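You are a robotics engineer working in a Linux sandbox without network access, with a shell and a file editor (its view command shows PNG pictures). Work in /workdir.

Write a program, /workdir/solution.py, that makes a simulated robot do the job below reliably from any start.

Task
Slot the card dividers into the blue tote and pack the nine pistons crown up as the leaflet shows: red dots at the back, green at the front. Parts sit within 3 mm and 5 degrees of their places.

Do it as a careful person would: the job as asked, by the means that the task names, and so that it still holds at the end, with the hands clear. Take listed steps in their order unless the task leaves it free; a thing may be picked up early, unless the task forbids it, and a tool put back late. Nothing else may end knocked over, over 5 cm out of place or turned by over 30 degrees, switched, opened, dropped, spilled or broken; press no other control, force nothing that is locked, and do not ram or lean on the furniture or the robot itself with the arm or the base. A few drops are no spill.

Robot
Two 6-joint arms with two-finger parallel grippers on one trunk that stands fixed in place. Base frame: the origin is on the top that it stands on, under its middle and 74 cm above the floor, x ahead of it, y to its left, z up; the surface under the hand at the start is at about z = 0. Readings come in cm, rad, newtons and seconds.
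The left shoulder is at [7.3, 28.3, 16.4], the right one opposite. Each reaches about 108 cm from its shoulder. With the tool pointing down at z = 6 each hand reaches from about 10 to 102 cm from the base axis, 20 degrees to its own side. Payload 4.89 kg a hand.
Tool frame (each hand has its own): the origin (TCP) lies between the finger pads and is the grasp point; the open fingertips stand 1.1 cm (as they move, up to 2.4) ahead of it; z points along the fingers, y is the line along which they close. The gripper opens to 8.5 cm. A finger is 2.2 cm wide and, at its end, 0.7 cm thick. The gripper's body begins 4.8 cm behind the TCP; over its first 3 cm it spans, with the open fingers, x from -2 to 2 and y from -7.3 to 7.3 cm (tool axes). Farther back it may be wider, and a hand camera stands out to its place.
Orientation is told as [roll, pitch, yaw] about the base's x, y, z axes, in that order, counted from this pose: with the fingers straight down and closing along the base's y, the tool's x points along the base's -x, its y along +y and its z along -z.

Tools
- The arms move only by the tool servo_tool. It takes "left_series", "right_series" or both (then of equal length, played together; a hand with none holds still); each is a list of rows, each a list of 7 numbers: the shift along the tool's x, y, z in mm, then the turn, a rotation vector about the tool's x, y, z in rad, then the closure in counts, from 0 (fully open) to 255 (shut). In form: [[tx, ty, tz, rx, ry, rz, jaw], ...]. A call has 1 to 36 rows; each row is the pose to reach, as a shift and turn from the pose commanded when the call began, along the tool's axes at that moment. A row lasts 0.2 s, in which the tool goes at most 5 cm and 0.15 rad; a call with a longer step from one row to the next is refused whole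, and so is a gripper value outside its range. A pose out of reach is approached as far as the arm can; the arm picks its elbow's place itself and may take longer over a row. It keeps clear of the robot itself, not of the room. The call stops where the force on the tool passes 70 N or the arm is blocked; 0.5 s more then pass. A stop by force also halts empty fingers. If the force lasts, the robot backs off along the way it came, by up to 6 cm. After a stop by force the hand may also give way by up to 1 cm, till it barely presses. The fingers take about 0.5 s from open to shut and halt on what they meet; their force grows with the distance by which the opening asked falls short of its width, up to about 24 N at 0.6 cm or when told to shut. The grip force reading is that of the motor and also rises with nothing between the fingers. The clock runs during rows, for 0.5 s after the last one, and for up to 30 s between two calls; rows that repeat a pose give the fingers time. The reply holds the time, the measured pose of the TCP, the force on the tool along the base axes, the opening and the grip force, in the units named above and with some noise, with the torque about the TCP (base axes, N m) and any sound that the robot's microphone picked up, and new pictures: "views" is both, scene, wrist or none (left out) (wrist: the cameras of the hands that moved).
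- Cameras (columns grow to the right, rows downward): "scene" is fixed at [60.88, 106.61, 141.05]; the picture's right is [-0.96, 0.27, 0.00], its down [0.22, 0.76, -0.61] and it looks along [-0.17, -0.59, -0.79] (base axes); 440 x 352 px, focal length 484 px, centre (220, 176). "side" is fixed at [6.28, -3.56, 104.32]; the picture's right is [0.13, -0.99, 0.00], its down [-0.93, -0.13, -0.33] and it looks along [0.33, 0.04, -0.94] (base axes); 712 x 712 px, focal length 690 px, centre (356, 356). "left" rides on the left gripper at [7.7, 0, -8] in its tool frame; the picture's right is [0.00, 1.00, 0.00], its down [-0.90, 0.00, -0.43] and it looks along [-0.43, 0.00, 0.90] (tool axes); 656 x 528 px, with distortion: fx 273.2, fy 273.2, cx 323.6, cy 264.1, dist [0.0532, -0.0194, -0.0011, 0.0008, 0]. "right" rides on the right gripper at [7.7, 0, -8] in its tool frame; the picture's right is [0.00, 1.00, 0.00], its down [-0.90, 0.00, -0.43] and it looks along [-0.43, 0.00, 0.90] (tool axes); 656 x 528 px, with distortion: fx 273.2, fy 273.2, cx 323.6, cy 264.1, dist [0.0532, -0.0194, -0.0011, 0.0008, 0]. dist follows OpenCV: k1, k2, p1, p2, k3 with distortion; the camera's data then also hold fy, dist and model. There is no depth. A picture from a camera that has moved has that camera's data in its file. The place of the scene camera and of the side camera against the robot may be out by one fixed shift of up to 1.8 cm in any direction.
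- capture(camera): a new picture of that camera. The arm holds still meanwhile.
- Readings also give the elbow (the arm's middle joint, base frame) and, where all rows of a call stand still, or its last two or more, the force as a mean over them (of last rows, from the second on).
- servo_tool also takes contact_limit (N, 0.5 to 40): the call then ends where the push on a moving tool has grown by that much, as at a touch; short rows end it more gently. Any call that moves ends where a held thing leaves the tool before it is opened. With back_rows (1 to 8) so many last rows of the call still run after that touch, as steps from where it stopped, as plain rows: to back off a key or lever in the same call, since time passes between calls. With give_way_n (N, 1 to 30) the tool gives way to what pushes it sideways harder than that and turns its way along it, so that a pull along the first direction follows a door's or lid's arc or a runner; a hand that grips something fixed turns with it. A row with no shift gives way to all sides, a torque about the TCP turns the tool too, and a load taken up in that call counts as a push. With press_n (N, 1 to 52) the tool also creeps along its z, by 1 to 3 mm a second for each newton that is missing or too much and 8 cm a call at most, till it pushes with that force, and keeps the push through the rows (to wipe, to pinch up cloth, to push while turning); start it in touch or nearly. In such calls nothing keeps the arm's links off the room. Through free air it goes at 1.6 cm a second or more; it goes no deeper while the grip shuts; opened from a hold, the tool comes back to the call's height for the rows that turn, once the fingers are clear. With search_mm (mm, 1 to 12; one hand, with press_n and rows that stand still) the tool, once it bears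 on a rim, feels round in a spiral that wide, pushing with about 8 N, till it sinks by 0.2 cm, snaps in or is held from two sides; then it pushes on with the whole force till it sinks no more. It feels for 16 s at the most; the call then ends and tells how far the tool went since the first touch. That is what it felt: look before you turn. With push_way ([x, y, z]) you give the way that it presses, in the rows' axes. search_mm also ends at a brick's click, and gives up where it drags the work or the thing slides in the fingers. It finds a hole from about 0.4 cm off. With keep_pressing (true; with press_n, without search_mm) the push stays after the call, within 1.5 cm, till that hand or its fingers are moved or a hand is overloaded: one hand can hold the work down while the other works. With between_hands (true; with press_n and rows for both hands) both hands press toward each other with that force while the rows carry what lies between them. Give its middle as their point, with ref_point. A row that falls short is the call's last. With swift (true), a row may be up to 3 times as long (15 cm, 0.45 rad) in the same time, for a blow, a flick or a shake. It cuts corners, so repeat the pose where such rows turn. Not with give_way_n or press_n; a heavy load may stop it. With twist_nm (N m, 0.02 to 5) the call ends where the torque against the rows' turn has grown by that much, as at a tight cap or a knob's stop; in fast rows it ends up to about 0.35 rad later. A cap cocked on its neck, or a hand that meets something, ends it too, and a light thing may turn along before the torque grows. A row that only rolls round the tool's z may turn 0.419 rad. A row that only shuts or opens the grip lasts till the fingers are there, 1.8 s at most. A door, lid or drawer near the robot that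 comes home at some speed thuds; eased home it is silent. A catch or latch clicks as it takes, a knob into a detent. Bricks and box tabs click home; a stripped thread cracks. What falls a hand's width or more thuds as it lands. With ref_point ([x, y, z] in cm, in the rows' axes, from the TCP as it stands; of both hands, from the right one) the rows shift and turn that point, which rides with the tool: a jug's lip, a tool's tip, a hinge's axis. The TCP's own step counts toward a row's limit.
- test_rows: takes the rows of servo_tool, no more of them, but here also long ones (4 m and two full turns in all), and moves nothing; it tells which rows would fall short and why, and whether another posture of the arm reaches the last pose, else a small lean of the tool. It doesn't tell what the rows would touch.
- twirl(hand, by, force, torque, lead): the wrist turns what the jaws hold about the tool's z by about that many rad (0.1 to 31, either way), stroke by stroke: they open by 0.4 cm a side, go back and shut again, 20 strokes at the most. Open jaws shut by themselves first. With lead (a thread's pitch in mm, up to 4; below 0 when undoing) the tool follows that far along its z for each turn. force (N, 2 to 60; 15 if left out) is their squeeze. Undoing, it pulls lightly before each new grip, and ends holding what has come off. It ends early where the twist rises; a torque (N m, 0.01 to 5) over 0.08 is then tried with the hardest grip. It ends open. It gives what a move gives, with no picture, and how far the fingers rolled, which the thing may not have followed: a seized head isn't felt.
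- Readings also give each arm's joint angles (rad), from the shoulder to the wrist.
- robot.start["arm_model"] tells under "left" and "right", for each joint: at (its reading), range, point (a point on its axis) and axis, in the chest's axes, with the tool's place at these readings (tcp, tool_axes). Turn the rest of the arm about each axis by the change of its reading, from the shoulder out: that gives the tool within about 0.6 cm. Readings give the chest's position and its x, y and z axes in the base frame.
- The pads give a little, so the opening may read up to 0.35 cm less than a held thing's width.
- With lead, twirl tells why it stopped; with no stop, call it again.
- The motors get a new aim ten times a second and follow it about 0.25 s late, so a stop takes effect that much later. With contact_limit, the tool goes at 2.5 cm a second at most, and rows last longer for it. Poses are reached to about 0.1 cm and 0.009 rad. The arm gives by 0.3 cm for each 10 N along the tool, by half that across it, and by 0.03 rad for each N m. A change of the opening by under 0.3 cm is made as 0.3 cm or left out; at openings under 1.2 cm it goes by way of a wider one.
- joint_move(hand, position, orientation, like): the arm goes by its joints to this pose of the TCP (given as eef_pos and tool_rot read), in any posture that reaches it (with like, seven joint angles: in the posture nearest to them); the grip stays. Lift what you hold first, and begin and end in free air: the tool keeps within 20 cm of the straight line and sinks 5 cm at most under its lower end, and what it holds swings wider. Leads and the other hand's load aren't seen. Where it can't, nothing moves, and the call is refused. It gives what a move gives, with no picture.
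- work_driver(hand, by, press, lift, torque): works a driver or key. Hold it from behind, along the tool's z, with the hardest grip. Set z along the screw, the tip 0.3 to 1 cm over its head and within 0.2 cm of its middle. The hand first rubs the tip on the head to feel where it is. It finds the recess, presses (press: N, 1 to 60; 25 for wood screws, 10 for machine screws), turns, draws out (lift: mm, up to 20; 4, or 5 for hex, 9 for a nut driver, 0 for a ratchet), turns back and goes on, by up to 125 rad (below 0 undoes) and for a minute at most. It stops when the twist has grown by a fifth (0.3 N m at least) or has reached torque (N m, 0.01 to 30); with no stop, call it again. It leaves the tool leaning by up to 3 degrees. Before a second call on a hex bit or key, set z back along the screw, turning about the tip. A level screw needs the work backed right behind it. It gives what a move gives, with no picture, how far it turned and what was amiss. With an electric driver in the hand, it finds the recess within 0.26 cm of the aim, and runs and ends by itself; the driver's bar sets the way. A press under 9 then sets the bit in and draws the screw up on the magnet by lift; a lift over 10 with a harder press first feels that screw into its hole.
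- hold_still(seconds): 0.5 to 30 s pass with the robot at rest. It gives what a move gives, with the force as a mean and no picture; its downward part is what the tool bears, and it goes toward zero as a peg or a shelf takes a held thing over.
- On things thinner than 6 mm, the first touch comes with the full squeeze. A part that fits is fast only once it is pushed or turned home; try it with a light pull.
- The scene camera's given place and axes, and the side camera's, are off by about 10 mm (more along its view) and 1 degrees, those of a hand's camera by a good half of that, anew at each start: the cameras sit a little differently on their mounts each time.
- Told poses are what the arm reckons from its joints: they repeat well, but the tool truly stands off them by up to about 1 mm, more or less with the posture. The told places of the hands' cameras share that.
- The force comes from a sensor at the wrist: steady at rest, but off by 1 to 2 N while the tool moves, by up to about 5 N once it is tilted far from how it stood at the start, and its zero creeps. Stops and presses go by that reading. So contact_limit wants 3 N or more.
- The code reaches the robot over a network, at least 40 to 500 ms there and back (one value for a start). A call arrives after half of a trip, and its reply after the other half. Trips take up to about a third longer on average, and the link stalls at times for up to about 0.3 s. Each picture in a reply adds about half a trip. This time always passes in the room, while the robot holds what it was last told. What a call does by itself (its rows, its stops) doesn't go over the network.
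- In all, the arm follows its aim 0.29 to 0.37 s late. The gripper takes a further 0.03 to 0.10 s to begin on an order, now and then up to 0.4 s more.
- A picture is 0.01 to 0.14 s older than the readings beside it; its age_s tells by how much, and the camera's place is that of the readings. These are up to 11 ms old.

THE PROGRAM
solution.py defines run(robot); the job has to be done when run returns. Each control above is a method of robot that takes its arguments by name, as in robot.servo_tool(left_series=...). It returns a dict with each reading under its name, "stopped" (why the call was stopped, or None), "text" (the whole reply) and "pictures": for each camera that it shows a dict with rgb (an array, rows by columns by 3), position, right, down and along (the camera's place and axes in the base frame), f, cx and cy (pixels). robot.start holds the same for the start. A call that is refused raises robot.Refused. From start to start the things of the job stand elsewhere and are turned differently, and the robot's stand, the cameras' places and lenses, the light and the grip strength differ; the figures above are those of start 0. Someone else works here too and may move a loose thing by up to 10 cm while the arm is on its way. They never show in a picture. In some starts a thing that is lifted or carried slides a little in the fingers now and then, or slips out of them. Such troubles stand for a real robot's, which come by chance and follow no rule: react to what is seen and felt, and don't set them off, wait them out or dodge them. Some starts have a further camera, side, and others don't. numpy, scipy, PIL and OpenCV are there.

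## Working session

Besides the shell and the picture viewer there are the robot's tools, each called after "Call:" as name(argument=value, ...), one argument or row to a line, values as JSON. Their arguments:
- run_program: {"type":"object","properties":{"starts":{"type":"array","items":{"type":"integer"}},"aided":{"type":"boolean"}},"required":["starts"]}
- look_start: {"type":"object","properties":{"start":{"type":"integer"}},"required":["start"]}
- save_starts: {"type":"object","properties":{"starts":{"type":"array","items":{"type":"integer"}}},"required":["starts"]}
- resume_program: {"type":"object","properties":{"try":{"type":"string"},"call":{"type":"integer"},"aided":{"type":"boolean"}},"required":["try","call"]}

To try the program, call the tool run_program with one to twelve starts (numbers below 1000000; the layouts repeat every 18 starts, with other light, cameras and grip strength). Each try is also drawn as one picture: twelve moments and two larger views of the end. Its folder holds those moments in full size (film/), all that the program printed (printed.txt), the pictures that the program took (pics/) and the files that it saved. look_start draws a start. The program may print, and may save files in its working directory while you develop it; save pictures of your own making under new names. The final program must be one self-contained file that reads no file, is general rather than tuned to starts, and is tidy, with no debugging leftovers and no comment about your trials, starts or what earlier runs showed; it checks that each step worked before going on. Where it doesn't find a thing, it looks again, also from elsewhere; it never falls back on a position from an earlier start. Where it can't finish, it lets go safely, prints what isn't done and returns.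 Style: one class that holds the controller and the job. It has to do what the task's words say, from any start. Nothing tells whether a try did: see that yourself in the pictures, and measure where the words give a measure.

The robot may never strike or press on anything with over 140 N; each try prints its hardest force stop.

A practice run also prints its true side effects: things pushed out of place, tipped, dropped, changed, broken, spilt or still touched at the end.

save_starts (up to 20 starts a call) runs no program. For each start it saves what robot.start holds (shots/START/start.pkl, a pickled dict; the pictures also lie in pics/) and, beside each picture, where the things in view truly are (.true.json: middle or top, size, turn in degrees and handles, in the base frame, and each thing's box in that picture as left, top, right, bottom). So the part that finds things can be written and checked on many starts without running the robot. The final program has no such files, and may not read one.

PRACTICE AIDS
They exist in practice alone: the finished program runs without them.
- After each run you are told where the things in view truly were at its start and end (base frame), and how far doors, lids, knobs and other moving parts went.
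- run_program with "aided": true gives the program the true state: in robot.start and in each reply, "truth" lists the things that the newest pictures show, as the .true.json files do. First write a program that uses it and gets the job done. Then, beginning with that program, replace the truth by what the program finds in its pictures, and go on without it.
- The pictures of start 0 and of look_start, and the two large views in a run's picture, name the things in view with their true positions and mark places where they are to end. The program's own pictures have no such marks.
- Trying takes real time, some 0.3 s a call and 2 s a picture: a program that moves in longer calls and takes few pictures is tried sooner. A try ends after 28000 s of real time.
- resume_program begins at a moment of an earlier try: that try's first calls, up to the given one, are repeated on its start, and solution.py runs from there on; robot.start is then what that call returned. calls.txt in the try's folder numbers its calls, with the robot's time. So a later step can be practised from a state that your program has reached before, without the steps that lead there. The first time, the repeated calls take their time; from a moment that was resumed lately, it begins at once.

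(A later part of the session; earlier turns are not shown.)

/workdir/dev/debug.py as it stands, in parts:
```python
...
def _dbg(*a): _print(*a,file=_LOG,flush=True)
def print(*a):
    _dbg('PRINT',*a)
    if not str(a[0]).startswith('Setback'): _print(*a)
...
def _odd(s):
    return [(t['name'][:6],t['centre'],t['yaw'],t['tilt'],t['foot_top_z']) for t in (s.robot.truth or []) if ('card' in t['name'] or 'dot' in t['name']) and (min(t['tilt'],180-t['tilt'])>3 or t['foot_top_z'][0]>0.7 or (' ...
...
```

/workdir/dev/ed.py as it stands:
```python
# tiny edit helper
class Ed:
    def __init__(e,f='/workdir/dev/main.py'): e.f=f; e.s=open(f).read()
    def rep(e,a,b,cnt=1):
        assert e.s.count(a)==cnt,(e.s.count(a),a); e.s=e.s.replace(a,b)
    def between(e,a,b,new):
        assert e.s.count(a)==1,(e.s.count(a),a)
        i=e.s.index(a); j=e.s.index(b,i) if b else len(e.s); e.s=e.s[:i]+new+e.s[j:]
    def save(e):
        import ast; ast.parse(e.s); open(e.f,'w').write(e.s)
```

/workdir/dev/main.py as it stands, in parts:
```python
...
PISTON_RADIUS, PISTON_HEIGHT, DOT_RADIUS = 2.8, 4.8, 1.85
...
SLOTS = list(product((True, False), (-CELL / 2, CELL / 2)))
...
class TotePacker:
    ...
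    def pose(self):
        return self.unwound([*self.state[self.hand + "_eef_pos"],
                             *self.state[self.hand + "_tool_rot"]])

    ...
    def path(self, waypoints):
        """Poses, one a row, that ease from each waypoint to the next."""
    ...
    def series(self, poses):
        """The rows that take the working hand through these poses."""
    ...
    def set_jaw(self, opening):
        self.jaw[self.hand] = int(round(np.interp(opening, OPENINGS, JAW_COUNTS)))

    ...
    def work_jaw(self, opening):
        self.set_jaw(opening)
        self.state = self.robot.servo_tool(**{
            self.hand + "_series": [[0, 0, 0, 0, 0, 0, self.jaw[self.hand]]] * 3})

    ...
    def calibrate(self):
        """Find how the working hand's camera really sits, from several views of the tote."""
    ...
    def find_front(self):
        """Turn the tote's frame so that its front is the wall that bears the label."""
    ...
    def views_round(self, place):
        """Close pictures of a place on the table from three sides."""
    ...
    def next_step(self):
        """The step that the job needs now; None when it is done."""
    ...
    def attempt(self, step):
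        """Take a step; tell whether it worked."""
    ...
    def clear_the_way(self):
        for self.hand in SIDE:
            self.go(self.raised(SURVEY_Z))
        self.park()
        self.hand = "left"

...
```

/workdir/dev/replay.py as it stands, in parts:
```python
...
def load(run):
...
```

Call:
run_program(
  starts=[19,20,22,23,24,25,26,27,21,30,31,32],
  aided=true,
)

```text
start 19: the program ran to its end; ended at 758 s after 377 calls; force stops 0; side effects: none; picture: runs/027_start19/film.png
truly, at the start (base frame, cm): blue piston tote middle [33.3, 4.5, 1.9], turned -81.0 degrees; card divider middle [34.7, 30.9, 2.3], turned -90.0 degrees; card divider middle [34.7, 27.3, 2.3], turned -90.0 degrees; card divider middle [34.7, 23.7, 2.3], turned -90.0 degrees; card divider middle [34.7, 20.1, 2.3], turned -90.0 degrees; red-dot piston middle [19.7, -14.1, 2.4], turned -87.0 degrees; red-dot piston middle [42.0, 41.6, 2.4], turned -107.0 degrees; red-dot piston middle [17.9, -32.5, 2.4], turned 64.0 degrees; yellow-dot piston middle [36.7, -21.5, 2.4], turned 51.0 degrees; yellow-dot piston middle [47.9, -17.7, 2.4], turned 102.0 degrees; yellow-dot piston middle [32.0, 41.5, 2.4], turned 22.0 degrees; green-dot piston middle [37.7, -11.6, 2.4], turned -169.0 degrees; green-dot piston middle [47.1, -29.9, 2.4], turned -127.0 degrees; green-dot piston middle [20.7, -23.6, 2.4], turned -100.0 degrees; tote leaflet middle [62.7, 3.4, 13.3], turned -91.0 degrees; divider rest middle [34.7, 25.5, 1.0], turned -90.0 degrees
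truly, at the end (base frame, cm): blue piston tote middle [33.2, 4.6, 1.9], turned -81.0 degrees; card divider middle [36.4, 5.1, 2.1], turned -171.0 degrees; card divider middle [30.1, 4.0, 2.1], turned -171.0 degrees; card divider middle [32.7, 7.7, 2.1], turned -81.0 degrees; card divider middle [33.7, 1.4, 2.1], turned -81.0 degrees; red-dot piston middle [38.6, 11.9, 2.8], turned -93.0 degrees; red-dot piston middle [40.5, -0.8, 2.8], turned -109.0 degrees; red-dot piston middle [39.5, 5.5, 2.8], turned 73.0 degrees; yellow-dot piston middle [33.2, 4.6, 2.8], turned 47.0 degrees; yellow-dot piston middle [32.2, 10.9, 2.8], turned 92.0 degrees; yellow-dot piston middle [34.2, -1.7, 2.8], turned 23.0 degrees; green-dot piston middle [25.9, 9.9, 2.8], turned -172.0 degrees; green-dot piston middle [26.9, 3.6, 2.8], turned -133.0 degrees; green-dot piston middle [27.9, -2.7, 2.8], turned -106.0 degrees; tote leaflet middle [62.7, 3.4, 13.3], turned -91.0 degrees; divider rest middle [34.7, 25.6, 1.0], turned -90.0 degrees
Done: four dividers are slotted and nine pistons are packed.
real time 333 cpu 21 calls 377 []

start 20: the program ran to its end; ended at 769 s after 361 calls; force stops 0; side effects: none; picture: runs/027_start20/film.png
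truly, at the start (base frame, cm): blue piston tote middle [28.7, -4.9, 1.9], turned -89.0 degrees; card divider middle [29.7, 20.9, 2.3], turned -90.0 degrees; card divider middle [29.7, 17.3, 2.3], turned -90.0 degrees; card divider middle [29.7, 13.7, 2.3], turned -90.0 degrees; card divider middle [29.7, 10.1, 2.3], turned -90.0 degrees; red-dot piston middle [20.2, -21.7, 2.4], turned 123.0 degrees; red-dot piston middle [35.7, 29.2, 2.4], turned -58.0 degrees; red-dot piston middle [20.6, -42.5, 2.4], turned 16.0 degrees; yellow-dot piston middle [31.7, -31.5, 2.4], turned 51.0 degrees; yellow-dot piston middle [40.8, -27.5, 2.4], turned 86.0 degrees; yellow-dot piston middle [11.2, 28.3, 2.4], turned 134.0 degrees; green-dot piston middle [31.8, -21.5, 2.4], turned -165.0 degrees; green-dot piston middle [32.8, -43.5, 2.4], turned -109.0 degrees; green-dot piston middle [9.4, -18.9, 2.4], turned -43.0 degrees; tote leaflet middle [55.7, -2.7, 13.3], turned -90.0 degrees; divider rest middle [29.7, 15.5, 1.0], turned -90.0 degrees
truly, at the end (base frame, cm): blue piston tote middle [28.5, -4.6, 1.9], turned -90.0 degrees; card divider middle [31.7, -4.6, 2.1], turned -180.0 degrees; card divider middle [25.3, -4.7, 2.1], turned -180.0 degrees; card divider middle [28.5, -1.4, 2.1], turned -89.0 degrees; card divider middle [28.5, -7.8, 2.1], turned -89.0 degrees; red-dot piston middle [34.9, 1.8, 2.8], turned 124.0 degrees; red-dot piston middle [35.0, -11.0, 2.8], turned -56.0 degrees; red-dot piston middle [34.8, -4.5, 2.8], turned 152.0 degrees; yellow-dot piston middle [28.5, -4.6, 2.8], turned 52.0 degrees; yellow-dot piston middle [28.5, 1.7, 2.8], turned 86.0 degrees; yellow-dot piston middle [28.6, -11.1, 2.8], turned 75.0 degrees; green-dot piston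 middle [22.0, 1.7, 2.8], turned -164.0 degrees; green-dot piston middle [22.1, -11.0, 2.8], turned -110.0 degrees; green-dot piston middle [22.0, -4.7, 2.8], turned -57.0 degrees; tote leaflet middle [55.7, -2.7, 13.3], turned -90.0 degrees; divider rest middle [29.7, 15.8, 1.0], turned -91.0 degrees
Done: four dividers are slotted and nine pistons are packed.
real time 342 cpu 19 calls 361 []

start 22: the program ran to its end; ended at 964 s after 401 calls; force stops 0; side effects: none; picture: runs/027_start22/film.png
truly, at the start (base frame, cm): blue piston tote middle [31.7, -6.7, 1.9], turned -97.0 degrees; card divider middle [29.4, 20.1, 2.3], turned -89.0 degrees; card divider middle [29.5, 16.5, 2.3], turned -89.0 degrees; card divider middle [29.6, 12.9, 2.3], turned -89.0 degrees; card divider middle [29.7, 9.3, 2.3], turned -89.0 degrees; red-dot piston middle [13.2, -18.8, 2.4], turned -105.0 degrees; red-dot piston middle [39.0, 31.1, 2.4], turned -63.0 degrees; red-dot piston middle [12.8, -29.1, 2.4], turned -30.0 degrees; yellow-dot piston middle [36.6, -32.7, 2.4], turned 59.0 degrees; yellow-dot piston middle [40.2, -23.1, 2.4], turned 96.0 degrees; yellow-dot piston middle [11.1, 26.0, 2.4], turned 155.0 degrees; green-dot piston middle [30.9, -23.9, 2.4], turned -180.0 degrees; green-dot piston middle [23.6, -41.2, 2.4], turned 155.0 degrees; green-dot piston middle [24.4, -32.5, 2.4], turned -95.0 degrees; tote leaflet middle [56.8, 0.3, 13.3], turned -87.0 degrees; divider rest middle [29.5, 14.7, 1.0], turned -89.0 degrees
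truly, at the end (base frame, cm): blue piston tote middle [31.8, -6.4, 1.9], turned -97.0 degrees; card divider middle [34.9, -6.8, 2.1], turned 173.0 degrees; card divider middle [28.6, -6.0, 2.1], turned 173.0 degrees; card divider middle [32.2, -3.2, 2.1], turned -98.0 degrees; card divider middle [31.4, -9.6, 2.1], turned -97.0 degrees; red-dot piston middle [39.0, -0.9, 2.8], turned -113.0 degrees; red-dot piston middle [37.3, -13.6, 2.8], turned -68.0 degrees; red-dot piston middle [38.1, -7.3, 2.8], turned 23.0 degrees; yellow-dot piston middle [31.7, -6.4, 2.8], turned 51.0 degrees; yellow-dot piston middle [32.6, -0.1, 2.8], turned 91.0 degrees; yellow-dot piston middle [30.9, -12.8, 2.8], turned 166.0 degrees; green-dot piston middle [26.3, 0.8, 2.8], turned -172.0 degrees; green-dot piston middle [24.6, -11.9, 2.8], turned 159.0 degrees; green-dot piston middle [25.5, -5.5, 2.8], turned -104.0 degrees; tote leaflet middle [56.8, 0.3, 13.3], turned -87.0 degrees; divider rest middle [29.6, 15.2, 1.0], turned -90.0 degrees
Done: four dividers are slotted and nine pistons are packed.
real time 391 cpu 27 calls 401 []

start 23: the program ran to its end; ended at 648 s after 341 calls; force stops 0; side effects: none; picture: runs/027_start23/film.png
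truly, at the start (base frame, cm): blue piston tote middle [28.6, 0.3, 1.9], turned -93.0 degrees; card divider middle [34.7, 25.9, 2.3], turned -90.0 degrees; card divider middle [34.7, 22.3, 2.3], turned -90.0 degrees; card divider middle [34.7, 18.7, 2.3], turned -90.0 degrees; card divider middle [34.7, 15.1, 2.3], turned -90.0 degrees; red-dot piston middle [20.0, -18.0, 2.4], turned -90.0 degrees; red-dot piston middle [45.6, 34.5, 2.4], turned -30.0 degrees; red-dot piston middle [22.3, -35.8, 2.4], turned -172.0 degrees; yellow-dot piston middle [36.7, -26.5, 2.4], turned 51.0 degrees; yellow-dot piston middle [46.3, -22.9, 2.4], turned 75.0 degrees; yellow-dot piston middle [20.1, 35.3, 2.4], turned 123.0 degrees; green-dot piston middle [36.6, -16.9, 2.4], turned 171.0 degrees; green-dot piston middle [46.9, -35.6, 2.4], turned -170.0 degrees; green-dot piston middle [20.0, -25.6, 2.4], turned -79.0 degrees; tote leaflet middle [62.1, -2.8, 13.3], turned -91.0 degrees; divider rest middle [34.7, 20.5, 1.0], turned -90.0 degrees
truly, at the end (base frame, cm): blue piston tote middle [28.5, 0.4, 1.9], turned -92.0 degrees; card divider middle [31.7, 0.2, 2.1], turned 177.0 degrees; card divider middle [25.3, 0.5, 2.1], turned 178.0 degrees; card divider middle [28.6, 3.6, 2.1], turned -93.0 degrees; card divider middle [28.4, -2.8, 2.1], turned -93.0 degrees; red-dot piston middle [35.2, 6.5, 2.8], turned -92.0 degrees; red-dot piston middle [34.6, -6.3, 2.8], turned -33.0 degrees; red-dot piston middle [34.9, 0.1, 2.8], turned -175.0 degrees; yellow-dot piston middle [28.5, 0.4, 2.8], turned 49.0 degrees; yellow-dot piston middle [28.8, 6.8, 2.8], turned 72.0 degrees; yellow-dot piston middle [28.2, -6.0, 2.8], turned 105.0 degrees; green-dot piston middle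 [22.3, 7.0, 2.8], turned 168.0 degrees; green-dot piston middle [22.1, 0.6, 2.8], turned -172.0 degrees; green-dot piston middle [21.8, -5.8, 2.8], turned -82.0 degrees; divider rest middle [34.7, 20.7, 1.0], turned -91.0 degrees; tote leaflet middle [62.1, -2.8, 13.3], turned -91.0 degrees
Done: four dividers are slotted and nine pistons are packed.
real time 299 cpu 19 calls 341 []

start 24: the program ran to its end; ended at 628 s after 365 calls; force stops 0; side effects: none; picture: runs/027_start24/film.png
truly, at the start (base frame, cm): blue piston tote middle [24.1, -5.9, 1.9], turned 85.0 degrees; card divider middle [29.7, 20.9, 2.3], turned -90.0 degrees; card divider middle [29.7, 17.3, 2.3], turned -90.0 degrees; card divider middle [29.7, 13.7, 2.3], turned -90.0 degrees; card divider middle [29.7, 10.1, 2.3], turned -90.0 degrees; red-dot piston middle [23.0, -22.6, 2.4], turned -97.0 degrees; red-dot piston middle [39.8, 31.8, 2.4], turned -69.0 degrees; red-dot piston middle [22.3, -44.9, 2.4], turned -17.0 degrees; yellow-dot piston middle [33.4, -31.4, 2.4], turned 60.0 degrees; yellow-dot piston middle [40.8, -20.1, 2.4], turned 132.0 degrees; yellow-dot piston middle [18.0, 32.3, 2.4], turned 171.0 degrees; green-dot piston middle [32.1, -21.4, 2.4], turned -173.0 degrees; green-dot piston middle [36.7, -40.7, 2.4], turned -120.0 degrees; green-dot piston middle [14.0, -22.2, 2.4], turned -104.0 degrees; tote leaflet middle [57.7, -8.5, 13.3], turned -91.0 degrees; divider rest middle [29.7, 15.5, 1.0], turned -90.0 degrees
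truly, at the end (base frame, cm): blue piston tote middle [24.1, -5.9, 1.9], turned 85.0 degrees; card divider middle [21.0, -5.6, 2.1], turned 175.0 degrees; card divider middle [27.3, -6.1, 2.1], turned 176.0 degrees; card divider middle [23.9, -9.0, 2.1], turned -95.0 degrees; card divider middle [24.4, -2.7, 2.1], turned -95.0 degrees; red-dot piston middle [18.3, 1.0, 2.8], turned -87.0 degrees; red-dot piston middle [17.2, -11.8, 2.8], turned -59.0 degrees; red-dot piston middle [17.7, -5.4, 2.8], turned 8.0 degrees; yellow-dot piston middle [24.2, -6.0, 2.8], turned 70.0 degrees; yellow-dot piston middle [24.6, 0.5, 2.8], turned 142.0 degrees; yellow-dot piston middle [23.6, -12.3, 2.8], turned -179.0 degrees; green-dot piston middle [31.0, -0.1, 2.8], turned -176.0 degrees; green-dot piston middle [30.5, -6.4, 2.8], turned -124.0 degrees; green-dot piston middle [30.0, -12.7, 2.8], turned -93.0 degrees; divider rest middle [29.7, 16.0, 1.0], turned -90.0 degrees; tote leaflet middle [57.7, -8.5, 13.3], turned -91.0 degrees
Done: four dividers are slotted and nine pistons are packed.
real time 303 cpu 19 calls 365 []

start 25: the program ran to its end; ended at 697 s after 322 calls; force stops 0; side effects: none; picture: runs/027_start25/film.png
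truly, at the start (base frame, cm): blue piston tote middle [29.8, -0.4, 1.9], turned -88.0 degrees; card divider middle [34.7, 25.9, 2.3], turned -90.0 degrees; card divider middle [34.7, 22.3, 2.3], turned -90.0 degrees; card divider middle [34.7, 18.7, 2.3], turned -90.0 degrees; card divider middle [34.7, 15.1, 2.3], turned -90.0 degrees; red-dot piston middle [21.9, -16.8, 2.4], turned -72.0 degrees; red-dot piston middle [51.9, 35.3, 2.4], turned 16.0 degrees; red-dot piston middle [21.3, -37.4, 2.4], turned 21.0 degrees; yellow-dot piston middle [36.7, -26.5, 2.4], turned 51.0 degrees; yellow-dot piston middle [45.4, -6.5, 2.4], turned -83.0 degrees; yellow-dot piston middle [17.3, 28.5, 2.4], turned 143.0 degrees; green-dot piston middle [34.4, -16.9, 2.4], turned -73.0 degrees; green-dot piston middle [45.6, -32.2, 2.4], turned -116.0 degrees; green-dot piston middle [17.4, -25.5, 2.4], turned -86.0 degrees; tote leaflet middle [62.5, -0.3, 13.3], turned -89.0 degrees; divider rest middle [34.7, 20.5, 1.0], turned -90.0 degrees
truly, at the end (base frame, cm): blue piston tote middle [29.8, -0.4, 1.9], turned -87.0 degrees; card divider middle [33.0, -0.2, 2.1], turned -177.0 degrees; card divider middle [26.6, -0.5, 2.1], turned -177.0 degrees; card divider middle [29.6, 2.8, 2.1], turned -87.0 degrees; card divider middle [29.9, -3.6, 2.1], turned -88.0 degrees; red-dot piston middle [35.9, 6.3, 2.8], turned -70.0 degrees; red-dot piston middle [36.4, -6.5, 2.8], turned 18.0 degrees; red-dot piston middle [36.2, -0.2, 2.8], turned 39.0 degrees; yellow-dot piston middle [29.8, -0.4, 2.8], turned 53.0 degrees; yellow-dot piston middle [29.5, 6.0, 2.8], turned -80.0 degrees; yellow-dot piston middle [30.1, -6.8, 2.8], turned 146.0 degrees; green-dot piston middle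 [23.2, 5.7, 2.8], turned -71.0 degrees; green-dot piston middle [23.4, -0.7, 2.8], turned -113.0 degrees; green-dot piston middle [23.6, -7.1, 2.8], turned -84.0 degrees; divider rest middle [34.7, 20.1, 1.0], turned -91.0 degrees; tote leaflet middle [62.5, -0.3, 13.3], turned -89.0 degrees
Done: four dividers are slotted and nine pistons are packed.
real time 304 cpu 18 calls 322 []

start 26: the program ran to its end; ended at 629 s after 335 calls; force stops 0; side effects: none; picture: runs/027_start26/film.png
truly, at the start (base frame, cm): blue piston tote middle [20.4, 9.4, 1.9], turned -86.0 degrees; card divider middle [24.7, 35.9, 2.3], turned -90.0 degrees; card divider middle [24.7, 32.3, 2.3], turned -90.0 degrees; card divider middle [24.7, 28.7, 2.3], turned -90.0 degrees; card divider middle [24.7, 25.1, 2.3], turned -90.0 degrees; red-dot piston middle [16.9, -5.6, 2.4], turned -177.0 degrees; red-dot piston middle [40.7, 36.9, 2.4], turned -15.0 degrees; red-dot piston middle [11.4, -26.6, 2.4], turned -9.0 degrees; yellow-dot piston middle [26.7, -16.5, 2.4], turned 51.0 degrees; yellow-dot piston middle [35.9, 0.6, 2.4], turned 89.0 degrees; yellow-dot piston middle [20.6, 45.8, 2.4], turned 143.0 degrees; green-dot piston middle [26.9, -6.9, 2.4], turned 154.0 degrees; green-dot piston middle [36.4, -22.2, 2.4], turned -97.0 degrees; green-dot piston middle [8.5, -11.5, 2.4], turned -93.0 degrees; tote leaflet middle [52.0, -1.2, 13.3], turned -90.0 degrees; divider rest middle [24.7, 30.5, 1.0], turned -90.0 degrees
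truly, at the end (base frame, cm): blue piston tote middle [20.4, 9.3, 1.9], turned -86.0 degrees; card divider middle [23.6, 9.6, 2.1], turned 4.0 degrees; card divider middle [17.2, 9.1, 2.1], turned 4.0 degrees; card divider middle [20.2, 12.5, 2.1], turned -86.0 degrees; card divider middle [20.6, 6.1, 2.1], turned -86.0 degrees; red-dot piston middle [26.3, 16.1, 2.8], turned -143.0 degrees; red-dot piston middle [27.2, 3.4, 2.8], turned -29.0 degrees; red-dot piston middle [26.7, 9.7, 2.8], turned -6.0 degrees; yellow-dot piston middle [20.3, 9.3, 2.8], turned 55.0 degrees; yellow-dot piston middle [20.0, 15.6, 2.8], turned 92.0 degrees; yellow-dot piston middle [20.8, 3.0, 2.8], turned 57.0 degrees; green-dot piston middle [13.5, 15.2, 2.8], turned 143.0 degrees; green-dot piston middle [14.0, 8.9, 2.8], turned -108.0 degrees; green-dot piston middle [14.4, 2.5, 2.8], turned 91.0 degrees; tote leaflet middle [52.0, -1.2, 13.3], turned -90.0 degrees; divider rest middle [24.7, 30.7, 1.0], turned -90.0 degrees
Done: four dividers are slotted and nine pistons are packed.
real time 293 cpu 18 calls 335 []

start 27: the program ran to its end; ended at 587 s after 329 calls; force stops 1, the hardest at 70 N; side effects: none; picture: runs/027_start27/film.png
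truly, at the start (base frame, cm): blue piston tote middle [30.4, 0.1, 1.9], turned -85.0 degrees; card divider middle [34.7, 25.9, 2.3], turned -90.0 degrees; card divider middle [34.7, 22.3, 2.3], turned -90.0 degrees; card divider middle [34.7, 18.7, 2.3], turned -90.0 degrees; card divider middle [34.7, 15.1, 2.3], turned -90.0 degrees; red-dot piston middle [24.0, -18.3, 2.4], turned -102.0 degrees; red-dot piston middle [49.0, 31.4, 2.4], turned -12.0 degrees; red-dot piston middle [24.7, -37.9, 2.4], turned 28.0 degrees; yellow-dot piston middle [40.8, -26.4, 2.4], turned 57.0 degrees; yellow-dot piston middle [45.7, -17.5, 2.4], turned 98.0 degrees; yellow-dot piston middle [15.5, 25.8, 2.4], turned 167.0 degrees; green-dot piston middle [34.9, -16.8, 2.4], turned -154.0 degrees; green-dot piston middle [41.2, -39.5, 2.4], turned -111.0 degrees; green-dot piston middle [30.6, -27.6, 2.4], turned -99.0 degrees; tote leaflet middle [60.7, -0.7, 13.3], turned -88.0 degrees; divider rest middle [34.7, 20.5, 1.0], turned -90.0 degrees
truly, at the end (base frame, cm): blue piston tote middle [30.2, 0.3, 1.9], turned -86.0 degrees; card divider middle [33.4, 0.5, 2.1], turned -176.0 degrees; card divider middle [27.0, 0.0, 2.1], turned -175.0 degrees; card divider middle [30.0, 3.5, 2.1], turned -85.0 degrees; card divider middle [30.4, -2.9, 2.1], turned -85.0 degrees; red-dot piston middle [36.2, 7.2, 2.8], turned -98.0 degrees; red-dot piston middle [37.1, -5.6, 2.8], turned -8.0 degrees; red-dot piston middle [36.7, 0.7, 2.8], turned 32.0 degrees; yellow-dot piston middle [30.2, 0.4, 2.8], turned 61.0 degrees; yellow-dot piston middle [29.7, 6.7, 2.8], turned 102.0 degrees; yellow-dot piston middle [30.8, -6.1, 2.8], turned 171.0 degrees; green-dot piston middle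 [23.3, 6.1, 2.8], turned -149.0 degrees; green-dot piston middle [24.3, -6.7, 2.8], turned -106.0 degrees; green-dot piston middle [23.8, -0.2, 2.8], turned -95.0 degrees; tote leaflet middle [60.7, -0.7, 13.3], turned -88.0 degrees
Done: four dividers are slotted and nine pistons are packed.
real time 297 cpu 19 calls 329 ['stops so far: 1, the hardest at 70 N']

start 21: the program ran to its end; ended at 574 s after 316 calls; force stops 0; side effects: none; picture: runs/027_start21/film.png
truly, at the start (base frame, cm): blue piston tote middle [28.8, -0.9, 1.9], turned -85.0 degrees; card divider middle [33.8, 25.5, 2.3], turned -90.0 degrees; card divider middle [33.8, 21.9, 2.3], turned -90.0 degrees; card divider middle [33.8, 18.3, 2.3], turned -90.0 degrees; card divider middle [33.8, 14.7, 2.3], turned -90.0 degrees; red-dot piston middle [27.2, -16.5, 2.4], turned -89.0 degrees; red-dot piston middle [38.8, 37.2, 2.4], turned -71.0 degrees; red-dot piston middle [14.9, -26.5, 2.4], turned -20.0 degrees; yellow-dot piston middle [36.7, -26.5, 2.4], turned 51.0 degrees; yellow-dot piston middle [46.6, -21.9, 2.4], turned 92.0 degrees; yellow-dot piston middle [24.3, 38.5, 2.4], turned 119.0 degrees; green-dot piston middle [38.5, -16.6, 2.4], turned -170.0 degrees; green-dot piston middle [26.0, -36.6, 2.4], turned -108.0 degrees; green-dot piston middle [23.4, -25.4, 2.4], turned -84.0 degrees; tote leaflet middle [60.3, 7.6, 13.3], turned -90.0 degrees; divider rest middle [33.8, 20.1, 1.0], turned -90.0 degrees
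truly, at the end (base frame, cm): blue piston tote middle [28.6, -0.8, 1.9], turned -85.0 degrees; card divider middle [31.8, -0.5, 2.1], turned -175.0 degrees; card divider middle [25.4, -1.1, 2.1], turned -175.0 degrees; card divider middle [28.3, 2.4, 2.1], turned -85.0 degrees; card divider middle [28.9, -4.0, 2.1], turned -85.0 degrees; red-dot piston middle [34.4, 6.2, 2.8], turned -84.0 degrees; red-dot piston middle [35.6, -6.5, 2.8], turned -71.0 degrees; red-dot piston middle [34.9, -0.2, 2.8], turned -15.0 degrees; yellow-dot piston middle [28.6, -0.8, 2.8], turned 57.0 degrees; yellow-dot piston middle [28.0, 5.6, 2.8], turned 83.0 degrees; yellow-dot piston middle [29.3, -7.2, 2.8], turned 129.0 degrees; green-dot piston middle [21.6, 5.0, 2.8], turned -163.0 degrees; green-dot piston middle [22.8, -7.8, 2.8], turned -103.0 degrees; green-dot piston middle [22.3, -1.4, 2.8], turned -78.0 degrees; tote leaflet middle [60.3, 7.6, 13.3], turned -90.0 degrees; divider rest middle [33.8, 20.2, 1.0], turned -89.0 degrees
Done: four dividers are slotted and nine pistons are packed.
real time 278 cpu 18 calls 316 []

start 30: the program ran to its end; ended at 662 s after 342 calls; force stops 0; side effects: none; picture: runs/027_start30/film.png
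truly, at the start (base frame, cm): blue piston tote middle [26.3, 5.5, 1.9], turned -91.0 degrees; card divider middle [29.7, 30.9, 2.3], turned -90.0 degrees; card divider middle [29.7, 27.3, 2.3], turned -90.0 degrees; card divider middle [29.7, 23.7, 2.3], turned -90.0 degrees; card divider middle [29.7, 20.1, 2.3], turned -90.0 degrees; red-dot piston middle [12.8, -12.2, 2.4], turned -119.0 degrees; red-dot piston middle [39.3, 39.2, 2.4], turned -25.0 degrees; red-dot piston middle [10.7, -27.8, 2.4], turned -5.0 degrees; yellow-dot piston middle [31.7, -21.5, 2.4], turned 51.0 degrees; yellow-dot piston middle [40.2, -18.6, 2.4], turned 86.0 degrees; yellow-dot piston middle [26.7, 43.7, 2.4], turned 149.0 degrees; green-dot piston middle [27.6, -11.5, 2.4], turned 94.0 degrees; green-dot piston middle [41.4, -30.9, 2.4], turned -156.0 degrees; green-dot piston middle [20.9, -25.5, 2.4], turned -85.0 degrees; tote leaflet middle [55.9, 0.8, 13.3], turned -92.0 degrees; divider rest middle [29.7, 25.5, 1.0], turned -90.0 degrees
truly, at the end (base frame, cm): blue piston tote middle [26.2, 5.4, 1.9], turned -91.0 degrees; card divider middle [29.4, 5.4, 2.1], turned -1.0 degrees; card divider middle [23.0, 5.5, 2.1], turned -1.0 degrees; card divider middle [26.3, 8.6, 2.1], turned -91.0 degrees; card divider middle [26.2, 2.2, 2.1], turned -91.0 degrees; red-dot piston middle [32.6, 5.3, 2.8], turned 114.0 degrees; red-dot piston middle [32.5, -1.1, 2.8], turned -26.0 degrees; red-dot piston middle [32.8, 11.7, 2.8], turned 54.0 degrees; yellow-dot piston middle [26.2, 5.5, 2.8], turned 50.0 degrees; yellow-dot piston middle [26.4, 11.9, 2.8], turned 85.0 degrees; yellow-dot piston middle [26.1, -1.0, 2.8], turned 148.0 degrees; green-dot piston middle [20.0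, 12.0, 2.8], turned 93.0 degrees; green-dot piston middle [19.8, 5.5, 2.8], turned -157.0 degrees; green-dot piston middle [19.7, -0.9, 2.8], turned -87.0 degrees; tote leaflet middle [55.9, 0.8, 13.3], turned -92.0 degrees; divider rest middle [29.7, 25.7, 1.0], turned -90.0 degrees
Done: four dividers are slotted and nine pistons are packed.
real time 303 cpu 19 calls 342 []

start 31: the program ran to its end; ended at 1081 s after 459 calls; force stops 0; side effects: none; picture: runs/027_start31/film.png
truly, at the start (base frame, cm): blue piston tote middle [29.2, -0.3, 1.9], turned -86.0 degrees; card divider middle [29.7, 25.9, 2.3], turned -90.0 degrees; card divider middle [29.7, 22.3, 2.3], turned -90.0 degrees; card divider middle [29.7, 18.7, 2.3], turned -90.0 degrees; card divider middle [29.7, 15.1, 2.3], turned -90.0 degrees; red-dot piston middle [19.9, -16.2, 2.4], turned -75.0 degrees; red-dot piston middle [40.4, 34.2, 2.4], turned -60.0 degrees; red-dot piston middle [13.5, -26.7, 2.4], turned -21.0 degrees; yellow-dot piston middle [42.0, -27.4, 2.4], turned 47.0 degrees; yellow-dot piston middle [40.0, -16.4, 2.4], turned 96.0 degrees; yellow-dot piston middle [23.3, 37.2, 2.4], turned 151.0 degrees; green-dot piston middle [32.0, -18.7, 2.4], turned -174.0 degrees; green-dot piston middle [20.2, -39.1, 2.4], turned -124.0 degrees; green-dot piston middle [30.9, -28.8, 2.4], turned -97.0 degrees; tote leaflet middle [56.4, 3.4, 13.3], turned -90.0 degrees; divider rest middle [29.7, 20.5, 1.0], turned -90.0 degrees
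truly, at the end (base frame, cm): blue piston tote middle [29.1, -0.3, 1.9], turned -87.0 degrees; card divider middle [32.3, -0.1, 2.1], turned 4.0 degrees; card divider middle [25.9, -0.5, 2.1], turned -177.0 degrees; card divider middle [28.9, 2.9, 2.1], turned -86.0 degrees; card divider middle [29.3, -3.5, 2.1], turned -86.0 degrees; red-dot piston middle [35.1, 6.5, 2.8], turned -71.0 degrees; red-dot piston middle [35.9, -6.3, 2.8], turned -56.0 degrees; red-dot piston middle [35.5, 0.1, 2.8], turned -18.0 degrees; yellow-dot piston middle [29.1, -0.3, 2.8], turned 51.0 degrees; yellow-dot piston middle [28.7, 6.1, 2.8], turned 105.0 degrees; yellow-dot piston middle [29.6, -6.7, 2.8], turned 154.0 degrees; green-dot piston middle [22.3, 5.7, 2.8], turned -170.0 degrees; green-dot piston middle [23.1, -7.0, 2.8], turned -1.0 degrees; green-dot piston middle [22.7, -0.7, 2.8], turned -95.0 degrees; tote leaflet middle [56.4, 3.4, 13.3], turned -90.0 degrees
Done: four dividers are slotted and nine pistons are packed.
real time 454 cpu 43 calls 459 []

start 32: the program ran to its end; ended at 672 s after 360 calls; force stops 0; side effects: none; picture: runs/027_start32/film.png
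truly, at the start (base frame, cm): blue piston tote middle [31.3, 0.1, 1.9], turned -90.0 degrees; card divider middle [28.1, 25.6, 2.3], turned -91.0 degrees; card divider middle [28.0, 22.0, 2.3], turned -91.0 degrees; card divider middle [27.9, 18.4, 2.3], turned -91.0 degrees; card divider middle [27.8, 14.8, 2.3], turned -91.0 degrees; red-dot piston middle [15.4, -15.3, 2.4], turned -100.0 degrees; red-dot piston middle [42.4, 32.2, 2.4], turned -28.0 degrees; red-dot piston middle [19.7, -28.5, 2.4], turned -88.0 degrees; yellow-dot piston middle [36.7, -26.5, 2.4], turned 51.0 degrees; yellow-dot piston middle [46.0, -19.5, 2.4], turned -120.0 degrees; yellow-dot piston middle [31.6, 38.3, 2.4], turned -51.0 degrees; green-dot piston middle [35.2, -17.4, 2.4], turned -164.0 degrees; green-dot piston middle [27.7, -41.5, 2.4], turned -153.0 degrees; green-dot piston middle [27.7, -26.5, 2.4], turned -74.0 degrees; tote leaflet middle [61.1, 1.6, 13.3], turned -90.0 degrees; divider rest middle [28.0, 20.2, 1.0], turned -91.0 degrees
truly, at the end (base frame, cm): blue piston tote middle [31.2, 0.1, 1.9], turned -90.0 degrees; card divider middle [34.4, 0.1, 2.1], turned 0.0 degrees; card divider middle [28.0, 0.1, 2.1], turned 0.0 degrees; card divider middle [31.2, 3.3, 2.1], turned -90.0 degrees; card divider middle [31.2, -3.1, 2.1], turned -90.0 degrees; red-dot piston middle [37.7, 6.5, 2.8], turned -114.0 degrees; red-dot piston middle [37.6, -6.3, 2.8], turned -32.0 degrees; red-dot piston middle [37.6, 0.1, 2.8], turned -55.0 degrees; yellow-dot piston middle [31.2, 0.1, 2.8], turned 51.0 degrees; yellow-dot piston middle [31.2, 6.5, 2.8], turned -124.0 degrees; yellow-dot piston middle [31.3, -6.3, 2.8], turned -51.0 degrees; green-dot piston middle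 [24.8, 6.4, 2.8], turned -168.0 degrees; green-dot piston middle [24.9, -6.3, 2.8], turned -153.0 degrees; green-dot piston middle [24.8, 0.1, 2.8], turned -73.0 degrees; tote leaflet middle [61.1, 1.6, 13.3], turned -90.0 degrees; divider rest middle [28.0, 20.5, 1.0], turned -91.0 degrees
Done: four dividers are slotted and nine pistons are packed.
real time 319 cpu 20 calls 360 []
```

```bash
cd /workdir && python dev/chk.py runs/027_start*
```

```text
== 027_start19 cards 4 pistons 9 worst 0.10 calls 377 failed tests 0
     !! 155 servo_tool stopped in row 6 (left hand): the held thing left the tool; the comman [42.1, 41.69, 12.32] [0.95, -18.58, 72.1]
     Setback: a move was cut short (stopped in row 6 (left hand): the held thing left the tool; the commanded pose is now the measured one).
     !! 229 servo_tool stopped in row 4 (left hand): the held thing left the tool; the comman [35.88, -15.13, 12.52] [0.95, -18.59, 72.1]
     Setback: a move was cut short (stopped in row 4 (left hand): the held thing left the tool; the commanded pose is now the measured one).
     Setback: the fingers did not close on the part.
== 027_start20 cards 4 pistons 9 worst 0.14 calls 361 failed tests 0
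     !! 138 servo_tool stopped in row 5 (left hand): the held thing left the tool; the comman [35.65, 29.32, 12.44] [0.93, -18.46, 72.13]
     Setback: a move was cut short (stopped in row 5 (left hand): the held thing left the tool; the commanded pose is now the measured one).
     Setback: a finger met something on its way down.
== 027_start21 cards 4 pistons 9 worst 0.14 calls 316 failed tests 0
== 027_start22 cards 4 pistons 9 worst 0.13 calls 401 failed tests 0
     [120] fit_held: left card [ 0.987 -0.01   0.31  -0.001 -0.    -0.005] 0.28 err [-0.    0.03  0.39] card d 178
     !! 244 servo_tool stopped in row 12 (right hand): the held thing left the tool; the comm [0.95, 18.66, 72.08] [28.51, -5.07, 12.44]
     Setback: a move was cut short (stopped in row 12 (right hand): the held thing left the tool; the commanded pose is now the measured one).
     [251] look: ODD [('yellow', [26.4, 0.4, 4.4], 157.0, 45, [0.1, 8.7])]
     [257] see_fallen: [26.714  2.005  6.043  0.     0.781  1.465]
     !! 285 servo_tool stopped in row 5 (right hand): the held thing left the tool; the comma [0.95, 18.65, 72.07] [28.34, 32.67, 12.4]
     Setback: a move was cut short (stopped in row 5 (right hand): the held thing left the tool; the commanded pose is now the measured one).
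     !! 362 servo_tool stopped in row 6 (left hand): the held thing left the tool; the comman [25.36, -26.92, 12.53] [0.68, -18.59, 71.76]
     Setback: a move was cut short (stopped in row 6 (left hand): the held thing left the tool; the commanded pose is now the measured one).
== 027_start23 cards 4 pistons 9 worst 0.11 calls 341 failed tests 0
== 027_start24 cards 4 pistons 9 worst 0.16 calls 365 failed tests 36
== 027_start25 cards 4 pistons 9 worst 0.15 calls 322 failed tests 0
== 027_start26 cards 4 pistons 9 worst 0.10 calls 335 failed tests 9
== 027_start27 cards 4 pistons 9 worst 0.17 calls 329 failed tests 0
     Setback: the divider jammed.
     !! 204 servo_tool stopped in row 1 (left hand): the force on the tool passed its limit a [45.82, -17.59, 5.69] [0.92, -18.54, 72.13]
     real time 297 cpu 19 calls 329 ['stops so far: 1, the hardest at 70 N']
== 027_start30 cards 4 pistons 9 worst 0.13 calls 342 failed tests 0
     Setback: the fingers did not close on the part.
== 027_start31 cards 4 pistons 9 worst 0.17 calls 459 failed tests 0
     !! 212 servo_tool stopped in row 6 (left hand): the held thing left the tool; the comman [39.98, -16.38, 12.42] [0.71, -18.54, 71.9]
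     Setback: a move was cut short (stopped in row 6 (left hand): the held thing left the tool; the commanded pose is now the measured one).
     !! 305 servo_tool stopped in row 5 (right hand): the held thing left the tool; the comma [1.04, 18.72, 72.17] [31.05, -28.73, 12.37]
     Setback: a move was cut short (stopped in row 5 (right hand): the held thing left the tool; the commanded pose is now the measured one).
     !! 349 servo_tool stopped in row 17 (left hand): the held thing left the tool; the comma [24.53, -16.39, 12.51] [0.96, -18.61, 72.14]
     Setback: a move was cut short (stopped in row 17 (left hand): the held thing left the tool; the commanded pose is now the measured one).
     [356] look: ODD [('green-', [10.5, -12.7, 2.4], -172.0, 180, [0.0, 4.8])]
     [362] see_fallen: [ 10.45  -12.733   0.027   0.      3.138  -2.349]
     [378] look: ODD [('green-', [20.0, -19.8, 2.8], 105.0, 90, [-1.2, 6.7])]
     [384] see_fallen: [ 17.773 -20.525   2.786   0.      1.571  -2.871]
     [405] look: ODD [('green-', [24.4, -20.5, 2.8], 45.0, 90, [-1.2, 6.7])]
     [411] see_fallen: [ 22.82  -18.806   2.743   0.      1.559   2.362]
== 027_start32 cards 4 pistons 9 worst 0.10 calls 360 failed tests 0
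     [77] fit_held: left card [ 1.06   0.003  0.28  -0.022  0.     0.004] 0.28 err [ 0.07 -0.    0.49] card d 2
     Setback: the divider jammed.
     [86] fit_held: left card [ 1.067 -0.029  0.28  -0.022  0.     0.004] 0.28 err [ 0.05 -0.04  0.49] card d 1
     !! 211 servo_tool stopped in row 10 (left hand): the held thing left the tool; the comma [33.48, -6.63, 12.5] [0.94, -18.41, 72.19]
     Setback: a move was cut short (stopped in row 10 (left hand): the held thing left the tool; the commanded pose is now the measured one).
```

```bash
cd /workdir && cat dev/t20.py; python dev/t20.py 027_start27 197 208 yellow; grep -n "\[19[5-9]\]\|\[20[0-9]\]" runs/027_start27/debug.txt; python - <<'E'
import pickle
log=pickle.load(open('runs/027_start27/log.pkl','rb'))
for n,name,kw,r in log[200:206]:
    print(n,name,r.get('stopped'),r.get('left_force'),r.get('left_torque'),r.get('left_opening'),r.get('left_eef_pos'))
E
```

```text
import sys; sys.path.insert(0,'dev')
from replay import *
run,lo,hi=sys.argv[1],int(sys.argv[2]),int(sys.argv[3]); key=sys.argv[4].split(',')
log=pickle.load(open(f'runs/{run}/log.pkl','rb'))
for n,name,kw,r in log:
    if lo<=n<=hi:
        if name=='servo_tool':
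            h='left' if 'left_series' in kw else 'right'
            print(n,h,r[h+'_eef_pos'],r[h+'_tool_rot'],r[h+'_opening'],r[h+'_force'],len(kw[h+'_series']),(r['stopped'] or '')[:60],r['clock'])
        if name=='capture': print(n,[(t['name'][:4],t['centre'],t['yaw'],t['tilt']) for t in r['truth'] if any(k in t['name'] for k in key)])
197 left [36.74, 0.65, 6.11] [0.002, -0.003, -0.705] 6.48 [0.2, -0.3, 0.4] 3  333.1
198 left [36.71, 0.68, 12.46] [0.002, -0.003, -0.705] 6.48 [0.6, 0.1, -0.2] 6  335.0
199 [('yell', [40.8, -26.4, 2.4], 57.0, 0), ('yell', [45.7, -17.5, 2.4], 98.0, 0), ('yell', [15.5, 25.8, 2.4], 167.0, 0)]
201 left [45.69, -17.63, 12.48] [0.002, -0.004, -0.785] 7.15 [0.2, -0.2, 0.3] 10  339.0
202 [('yell', [40.8, -26.4, 2.4], 57.0, 0), ('yell', [45.7, -17.5, 2.4], 98.0, 0), ('yell', [15.5, 25.8, 2.4], 167.0, 0)]
203 left [45.78, -17.59, 5.58] [-0.005, 0.002, -0.785] 7.15 [0.4, 0.0, 0.0] 19  343.8
204 left [45.82, -17.59, 5.69] [-0.005, 0.005, -0.787] 5.52 [0.4, 0.6, 0.7] 3 stopped in row 1 (left hand): the force on the tool passed i 344.8
205 [('yell', [40.8, -26.4, 2.4], 57.0, 0), ('yell', [45.7, -17.5, 2.4], 98.0, 0), ('yell', [15.5, 25.8, 2.4], 167.0, 0)]
206 left [45.76, -17.59, 12.49] [-0.005, 0.005, -0.787] 5.52 [0.3, -0.1, -1.4] 6  346.9
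208 left [30.16, 3.77, 12.47] [0.0, 0.006, -0.711] 5.52 [0.4, -0.4, -1.4] 12  350.1
77:   [195] feel: True short [ 0.014 -0.053  0.473  0.001  0.001 -0.003] [0.0, -0.2, 0.5]
78:   [203] feel: False short [-0.046 -0.002  0.009 -0.005  0.002  0.   ] [0.4, 0.0, 0.0]
80:   [205] fit_held: left yellow [-0.008  0.02  -0.89   0.005 -0.005  0.002] 5.52 err [ 0.12 -0.07  0.  ] yellow 0
81:   [205] fit_held: left yellow [ 0.032  0.019 -0.942  0.006 -0.012  0.002] 5.52 err [ 0.16 -0.11 -0.05] yellow 0
82:   [209] view_tote: [30.337  0.212  0.074]
83:   [209] fit_held: left yellow [ 0.09   0.008 -0.975  0.005 -0.013  0.002] 5.52 err [ 0.15 -0.18 -0.11] yellow 0
201 servo_tool None [0.2, -0.2, 0.3] [0.02, 0.05, 0.0] 7.15 [45.69, -17.63, 12.48]
202 capture None None None None None
203 servo_tool None [0.4, 0.0, 0.0] [0.01, 0.09, 0.02] 7.15 [45.78, -17.59, 5.58]
204 servo_tool stopped in row 1 (left hand): the force on the tool passed its limit at 70 N (the readings are from after the stop); the commanded pose is now the measured one [0.4, 0.6, 0.7] [-0.06, 0.06, -0.01] 5.52 [45.82, -17.59, 5.69]
205 capture None None None None None
206 servo_tool None [0.3, -0.1, -1.4] [-0.01, 0.06, 0.01] 5.52 [45.76, -17.59, 12.49]
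```

```bash
cd /workdir && python - <<'E'
import pickle,glob,re
for d in sorted(glob.glob('runs/0[12]*_start*')):
    try: log=pickle.load(open(d+'/log.pkl','rb'))
    except Exception: continue
    for i,x in enumerate(log):
        if len(x)!=4: continue
        n,name,kw,r=x
        s=r.get('stopped') or ''
        if 'passed its limit' in s or 'blocked' in s:
            h='left' if 'left_series' in kw else 'right'
            rows=kw[h+'_series']
            print(d[5:],n,len(rows),'jawonly' if not any(any(x[:6]) for x in rows) else '',r[h+'_eef_pos'],s[:90], re.findall(r'hardest at (\d+)',r['text']))
E
```

```text
021_start9 308 25  [45.81, -41.16, 13.17] stopped in row 17 (right hand): the arm was blocked; the commanded pose is now the measure []
021_start9 312 9  [45.71, -41.07, 13.1] stopped in row 3 (right hand): the arm was blocked (forearm on something outside); the com []
021_start9 316 9  [45.63, -40.99, 13.13] stopped in row 3 (right hand): the arm was blocked (forearm on something outside); the com []
021_start9 320 8  [45.47, -40.85, 13.1] stopped in row 3 (right hand): the arm was blocked (forearm on something outside); the com []
026_start19 220 28  [54.69, 20.07, 12.97] stopped in row 24 (left hand): the arm was blocked (hand on something outside); the comman []
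027_start27 204 3 jawonly [45.82, -17.59, 5.69] stopped in row 1 (left hand): the force on the tool passed its limit at 70 N (the readings ['70']
```

```bash
cd /workdir && python - <<'E'
import pickle,glob,re
tot=0
for d in sorted(glob.glob('runs/0[012]*_start*')):
    try: log=pickle.load(open(d+'/log.pkl','rb'))
    except Exception: continue
    prev=None; out=[]; cards=pist=0
    for i,x in enumerate(log):
        if len(x)!=4: continue
        n,name,kw,r=x
        if name!='servo_tool': continue
        h='left' if 'left_series' in kw else 'right'
        s=r.get('stopped') or ''
        rows=kw[h+'_series']
        if not any(any(x[:6]) for x in rows):
            if rows[-1][6]==255: cards+=1
        if 'left the tool' in s:
            out.append(('CARD' if rows[-1][6]==255 else 'p')+' %d row%s z%.1f'%(n,re.findall(r'row (\d+)',s)[0],r[h+'_eef_pos'][2]) if rows[-1][6]==255 else 'p')
    if out: print(d[5:],'cards',cards,out)
    tot+=cards
print(tot)
E
```

```text
008_start5 cards 2 ['CARD 56 row5 z12.4']
008_start6 cards 4 ['CARD 92 row7 z12.9']
011_start8 cards 4 ['p']
012_start10 cards 4 ['p']
012_start11 cards 5 ['CARD 117 row5 z8.8']
012_start15 cards 4 ['p']
012_start9 cards 4 ['p']
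026_start19 cards 4 ['p']
026_start21 cards 5 ['CARD 69 row5 z8.8']
026_start26 cards 4 ['p']
026_start27 cards 7 ['CARD 45 row5 z8.8', 'CARD 97 row5 z8.8', 'CARD 135 row5 z8.8']
026_start29 cards 4 ['p', 'p']
027_start19 cards 4 ['p', 'p']
027_start20 cards 4 ['p']
027_start22 cards 4 ['p', 'p', 'p']
027_start31 cards 4 ['p', 'p', 'p']
027_start32 cards 4 ['p']
182
```

```bash
cd /workdir && python - <<'E'
import sys; sys.path.insert(0,'dev')
from ed import Ed
e=Ed()
e.rep('''    def work_jaw(self, opening):
        self.set_jaw(opening)
        self.state = self.robot.servo_tool(**{
            self.hand + "_series": [[0, 0, 0, 0, 0, 0, self.jaw[self.hand]]] * 3})
''','''    def work_jaw(self, *openings):
        """Bring the fingers to each of these openings in turn."""
        rows = []
        for opening in openings:
            self.set_jaw(opening)
            rows += [[0, 0, 0, 0, 0, 0, self.jaw[self.hand]]] * 3
        self.state = self.robot.servo_tool(**{self.hand + "_series": rows})
''')
e.rep('''        self.work_jaw(0.0 if width < 1 else width - 1.2)
''','''        self.work_jaw(*([0.0] if width < 1 else [width + 0.4, width - 1.2]))
''')
e.rep('''        for gap in (0.2, 0.8):
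            self.work_jaw(width + gap)
''','''        self.work_jaw(width + 0.2, width + 0.8)
''')
e.rep('''            for gap in (0.8, 0.45, 0.1, 1.2):
                self.work_jaw(2 * PISTON_RADIUS + gap)
''','''            self.work_jaw(*(2 * PISTON_RADIUS + gap for gap in (0.8, 0.45, 0.1, 1.2)))
''')
e.rep("if hollow > 0.45 else","if hollow > 0.5 else")
e.save()
E
cat > dev/e30.py <<'E'
def _cards(P):
    return [(t['centre'],t['yaw'],t['tilt'],t['foot_top_z']) for t in P.robot.truth if 'card' in t['name']]
def experiment(P):
    import random
    rnd=random.Random(int(abs(P.state['left_eef_pos'][0]*1000+P.state['right_eef_pos'][1]*77)))
    first=rnd.choice([0,1,2,2,3,3])
    P.clear_the_way(); P.calibrate(); P.find_front()
    for _ in range(10):
        if len(P.slotted)>=first: break
        if not P.attempt(P.next_step()): P.attempt(P.recover)
    for again in range(2):
        for _ in range(3):
            if P.attempt(P.pick_divider): break
            P.attempt(P.recover)
        if P.held is None: break
        go=P.go
        def dropping(*w,opening=None):
            del P.go
            poses=P.path(w); k=rnd.randint(2,len(poses)-1)
            s=P.series(poses[:k+1]); rows=s[P.hand+'_series']
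            for r in rows[k-1:]: r[6]=215
            P.state=P.robot.servo_tool(**s); P.jaw[P.hand]=215
            _dbg('INJECT',P.robot.n,'card',len(P.slotted),'row',k,'of',len(poses),P.pose())
            raise RuntimeError('injected')
        P.go=dropping
        P.attempt(P.slot_divider); P.attempt(P.recover)
        _dbg('INJECT resume at',P.robot.n)
        P.views_round(P.lost_at)
        _dbg('INJECT result',_odd(P))
        if len(P.slotted)==3: break
        if len(P.slotted)==1: P.slotted.append(SLOTS[1])
E
python dev/mk.py e30.py
```

```text
(no output)
```

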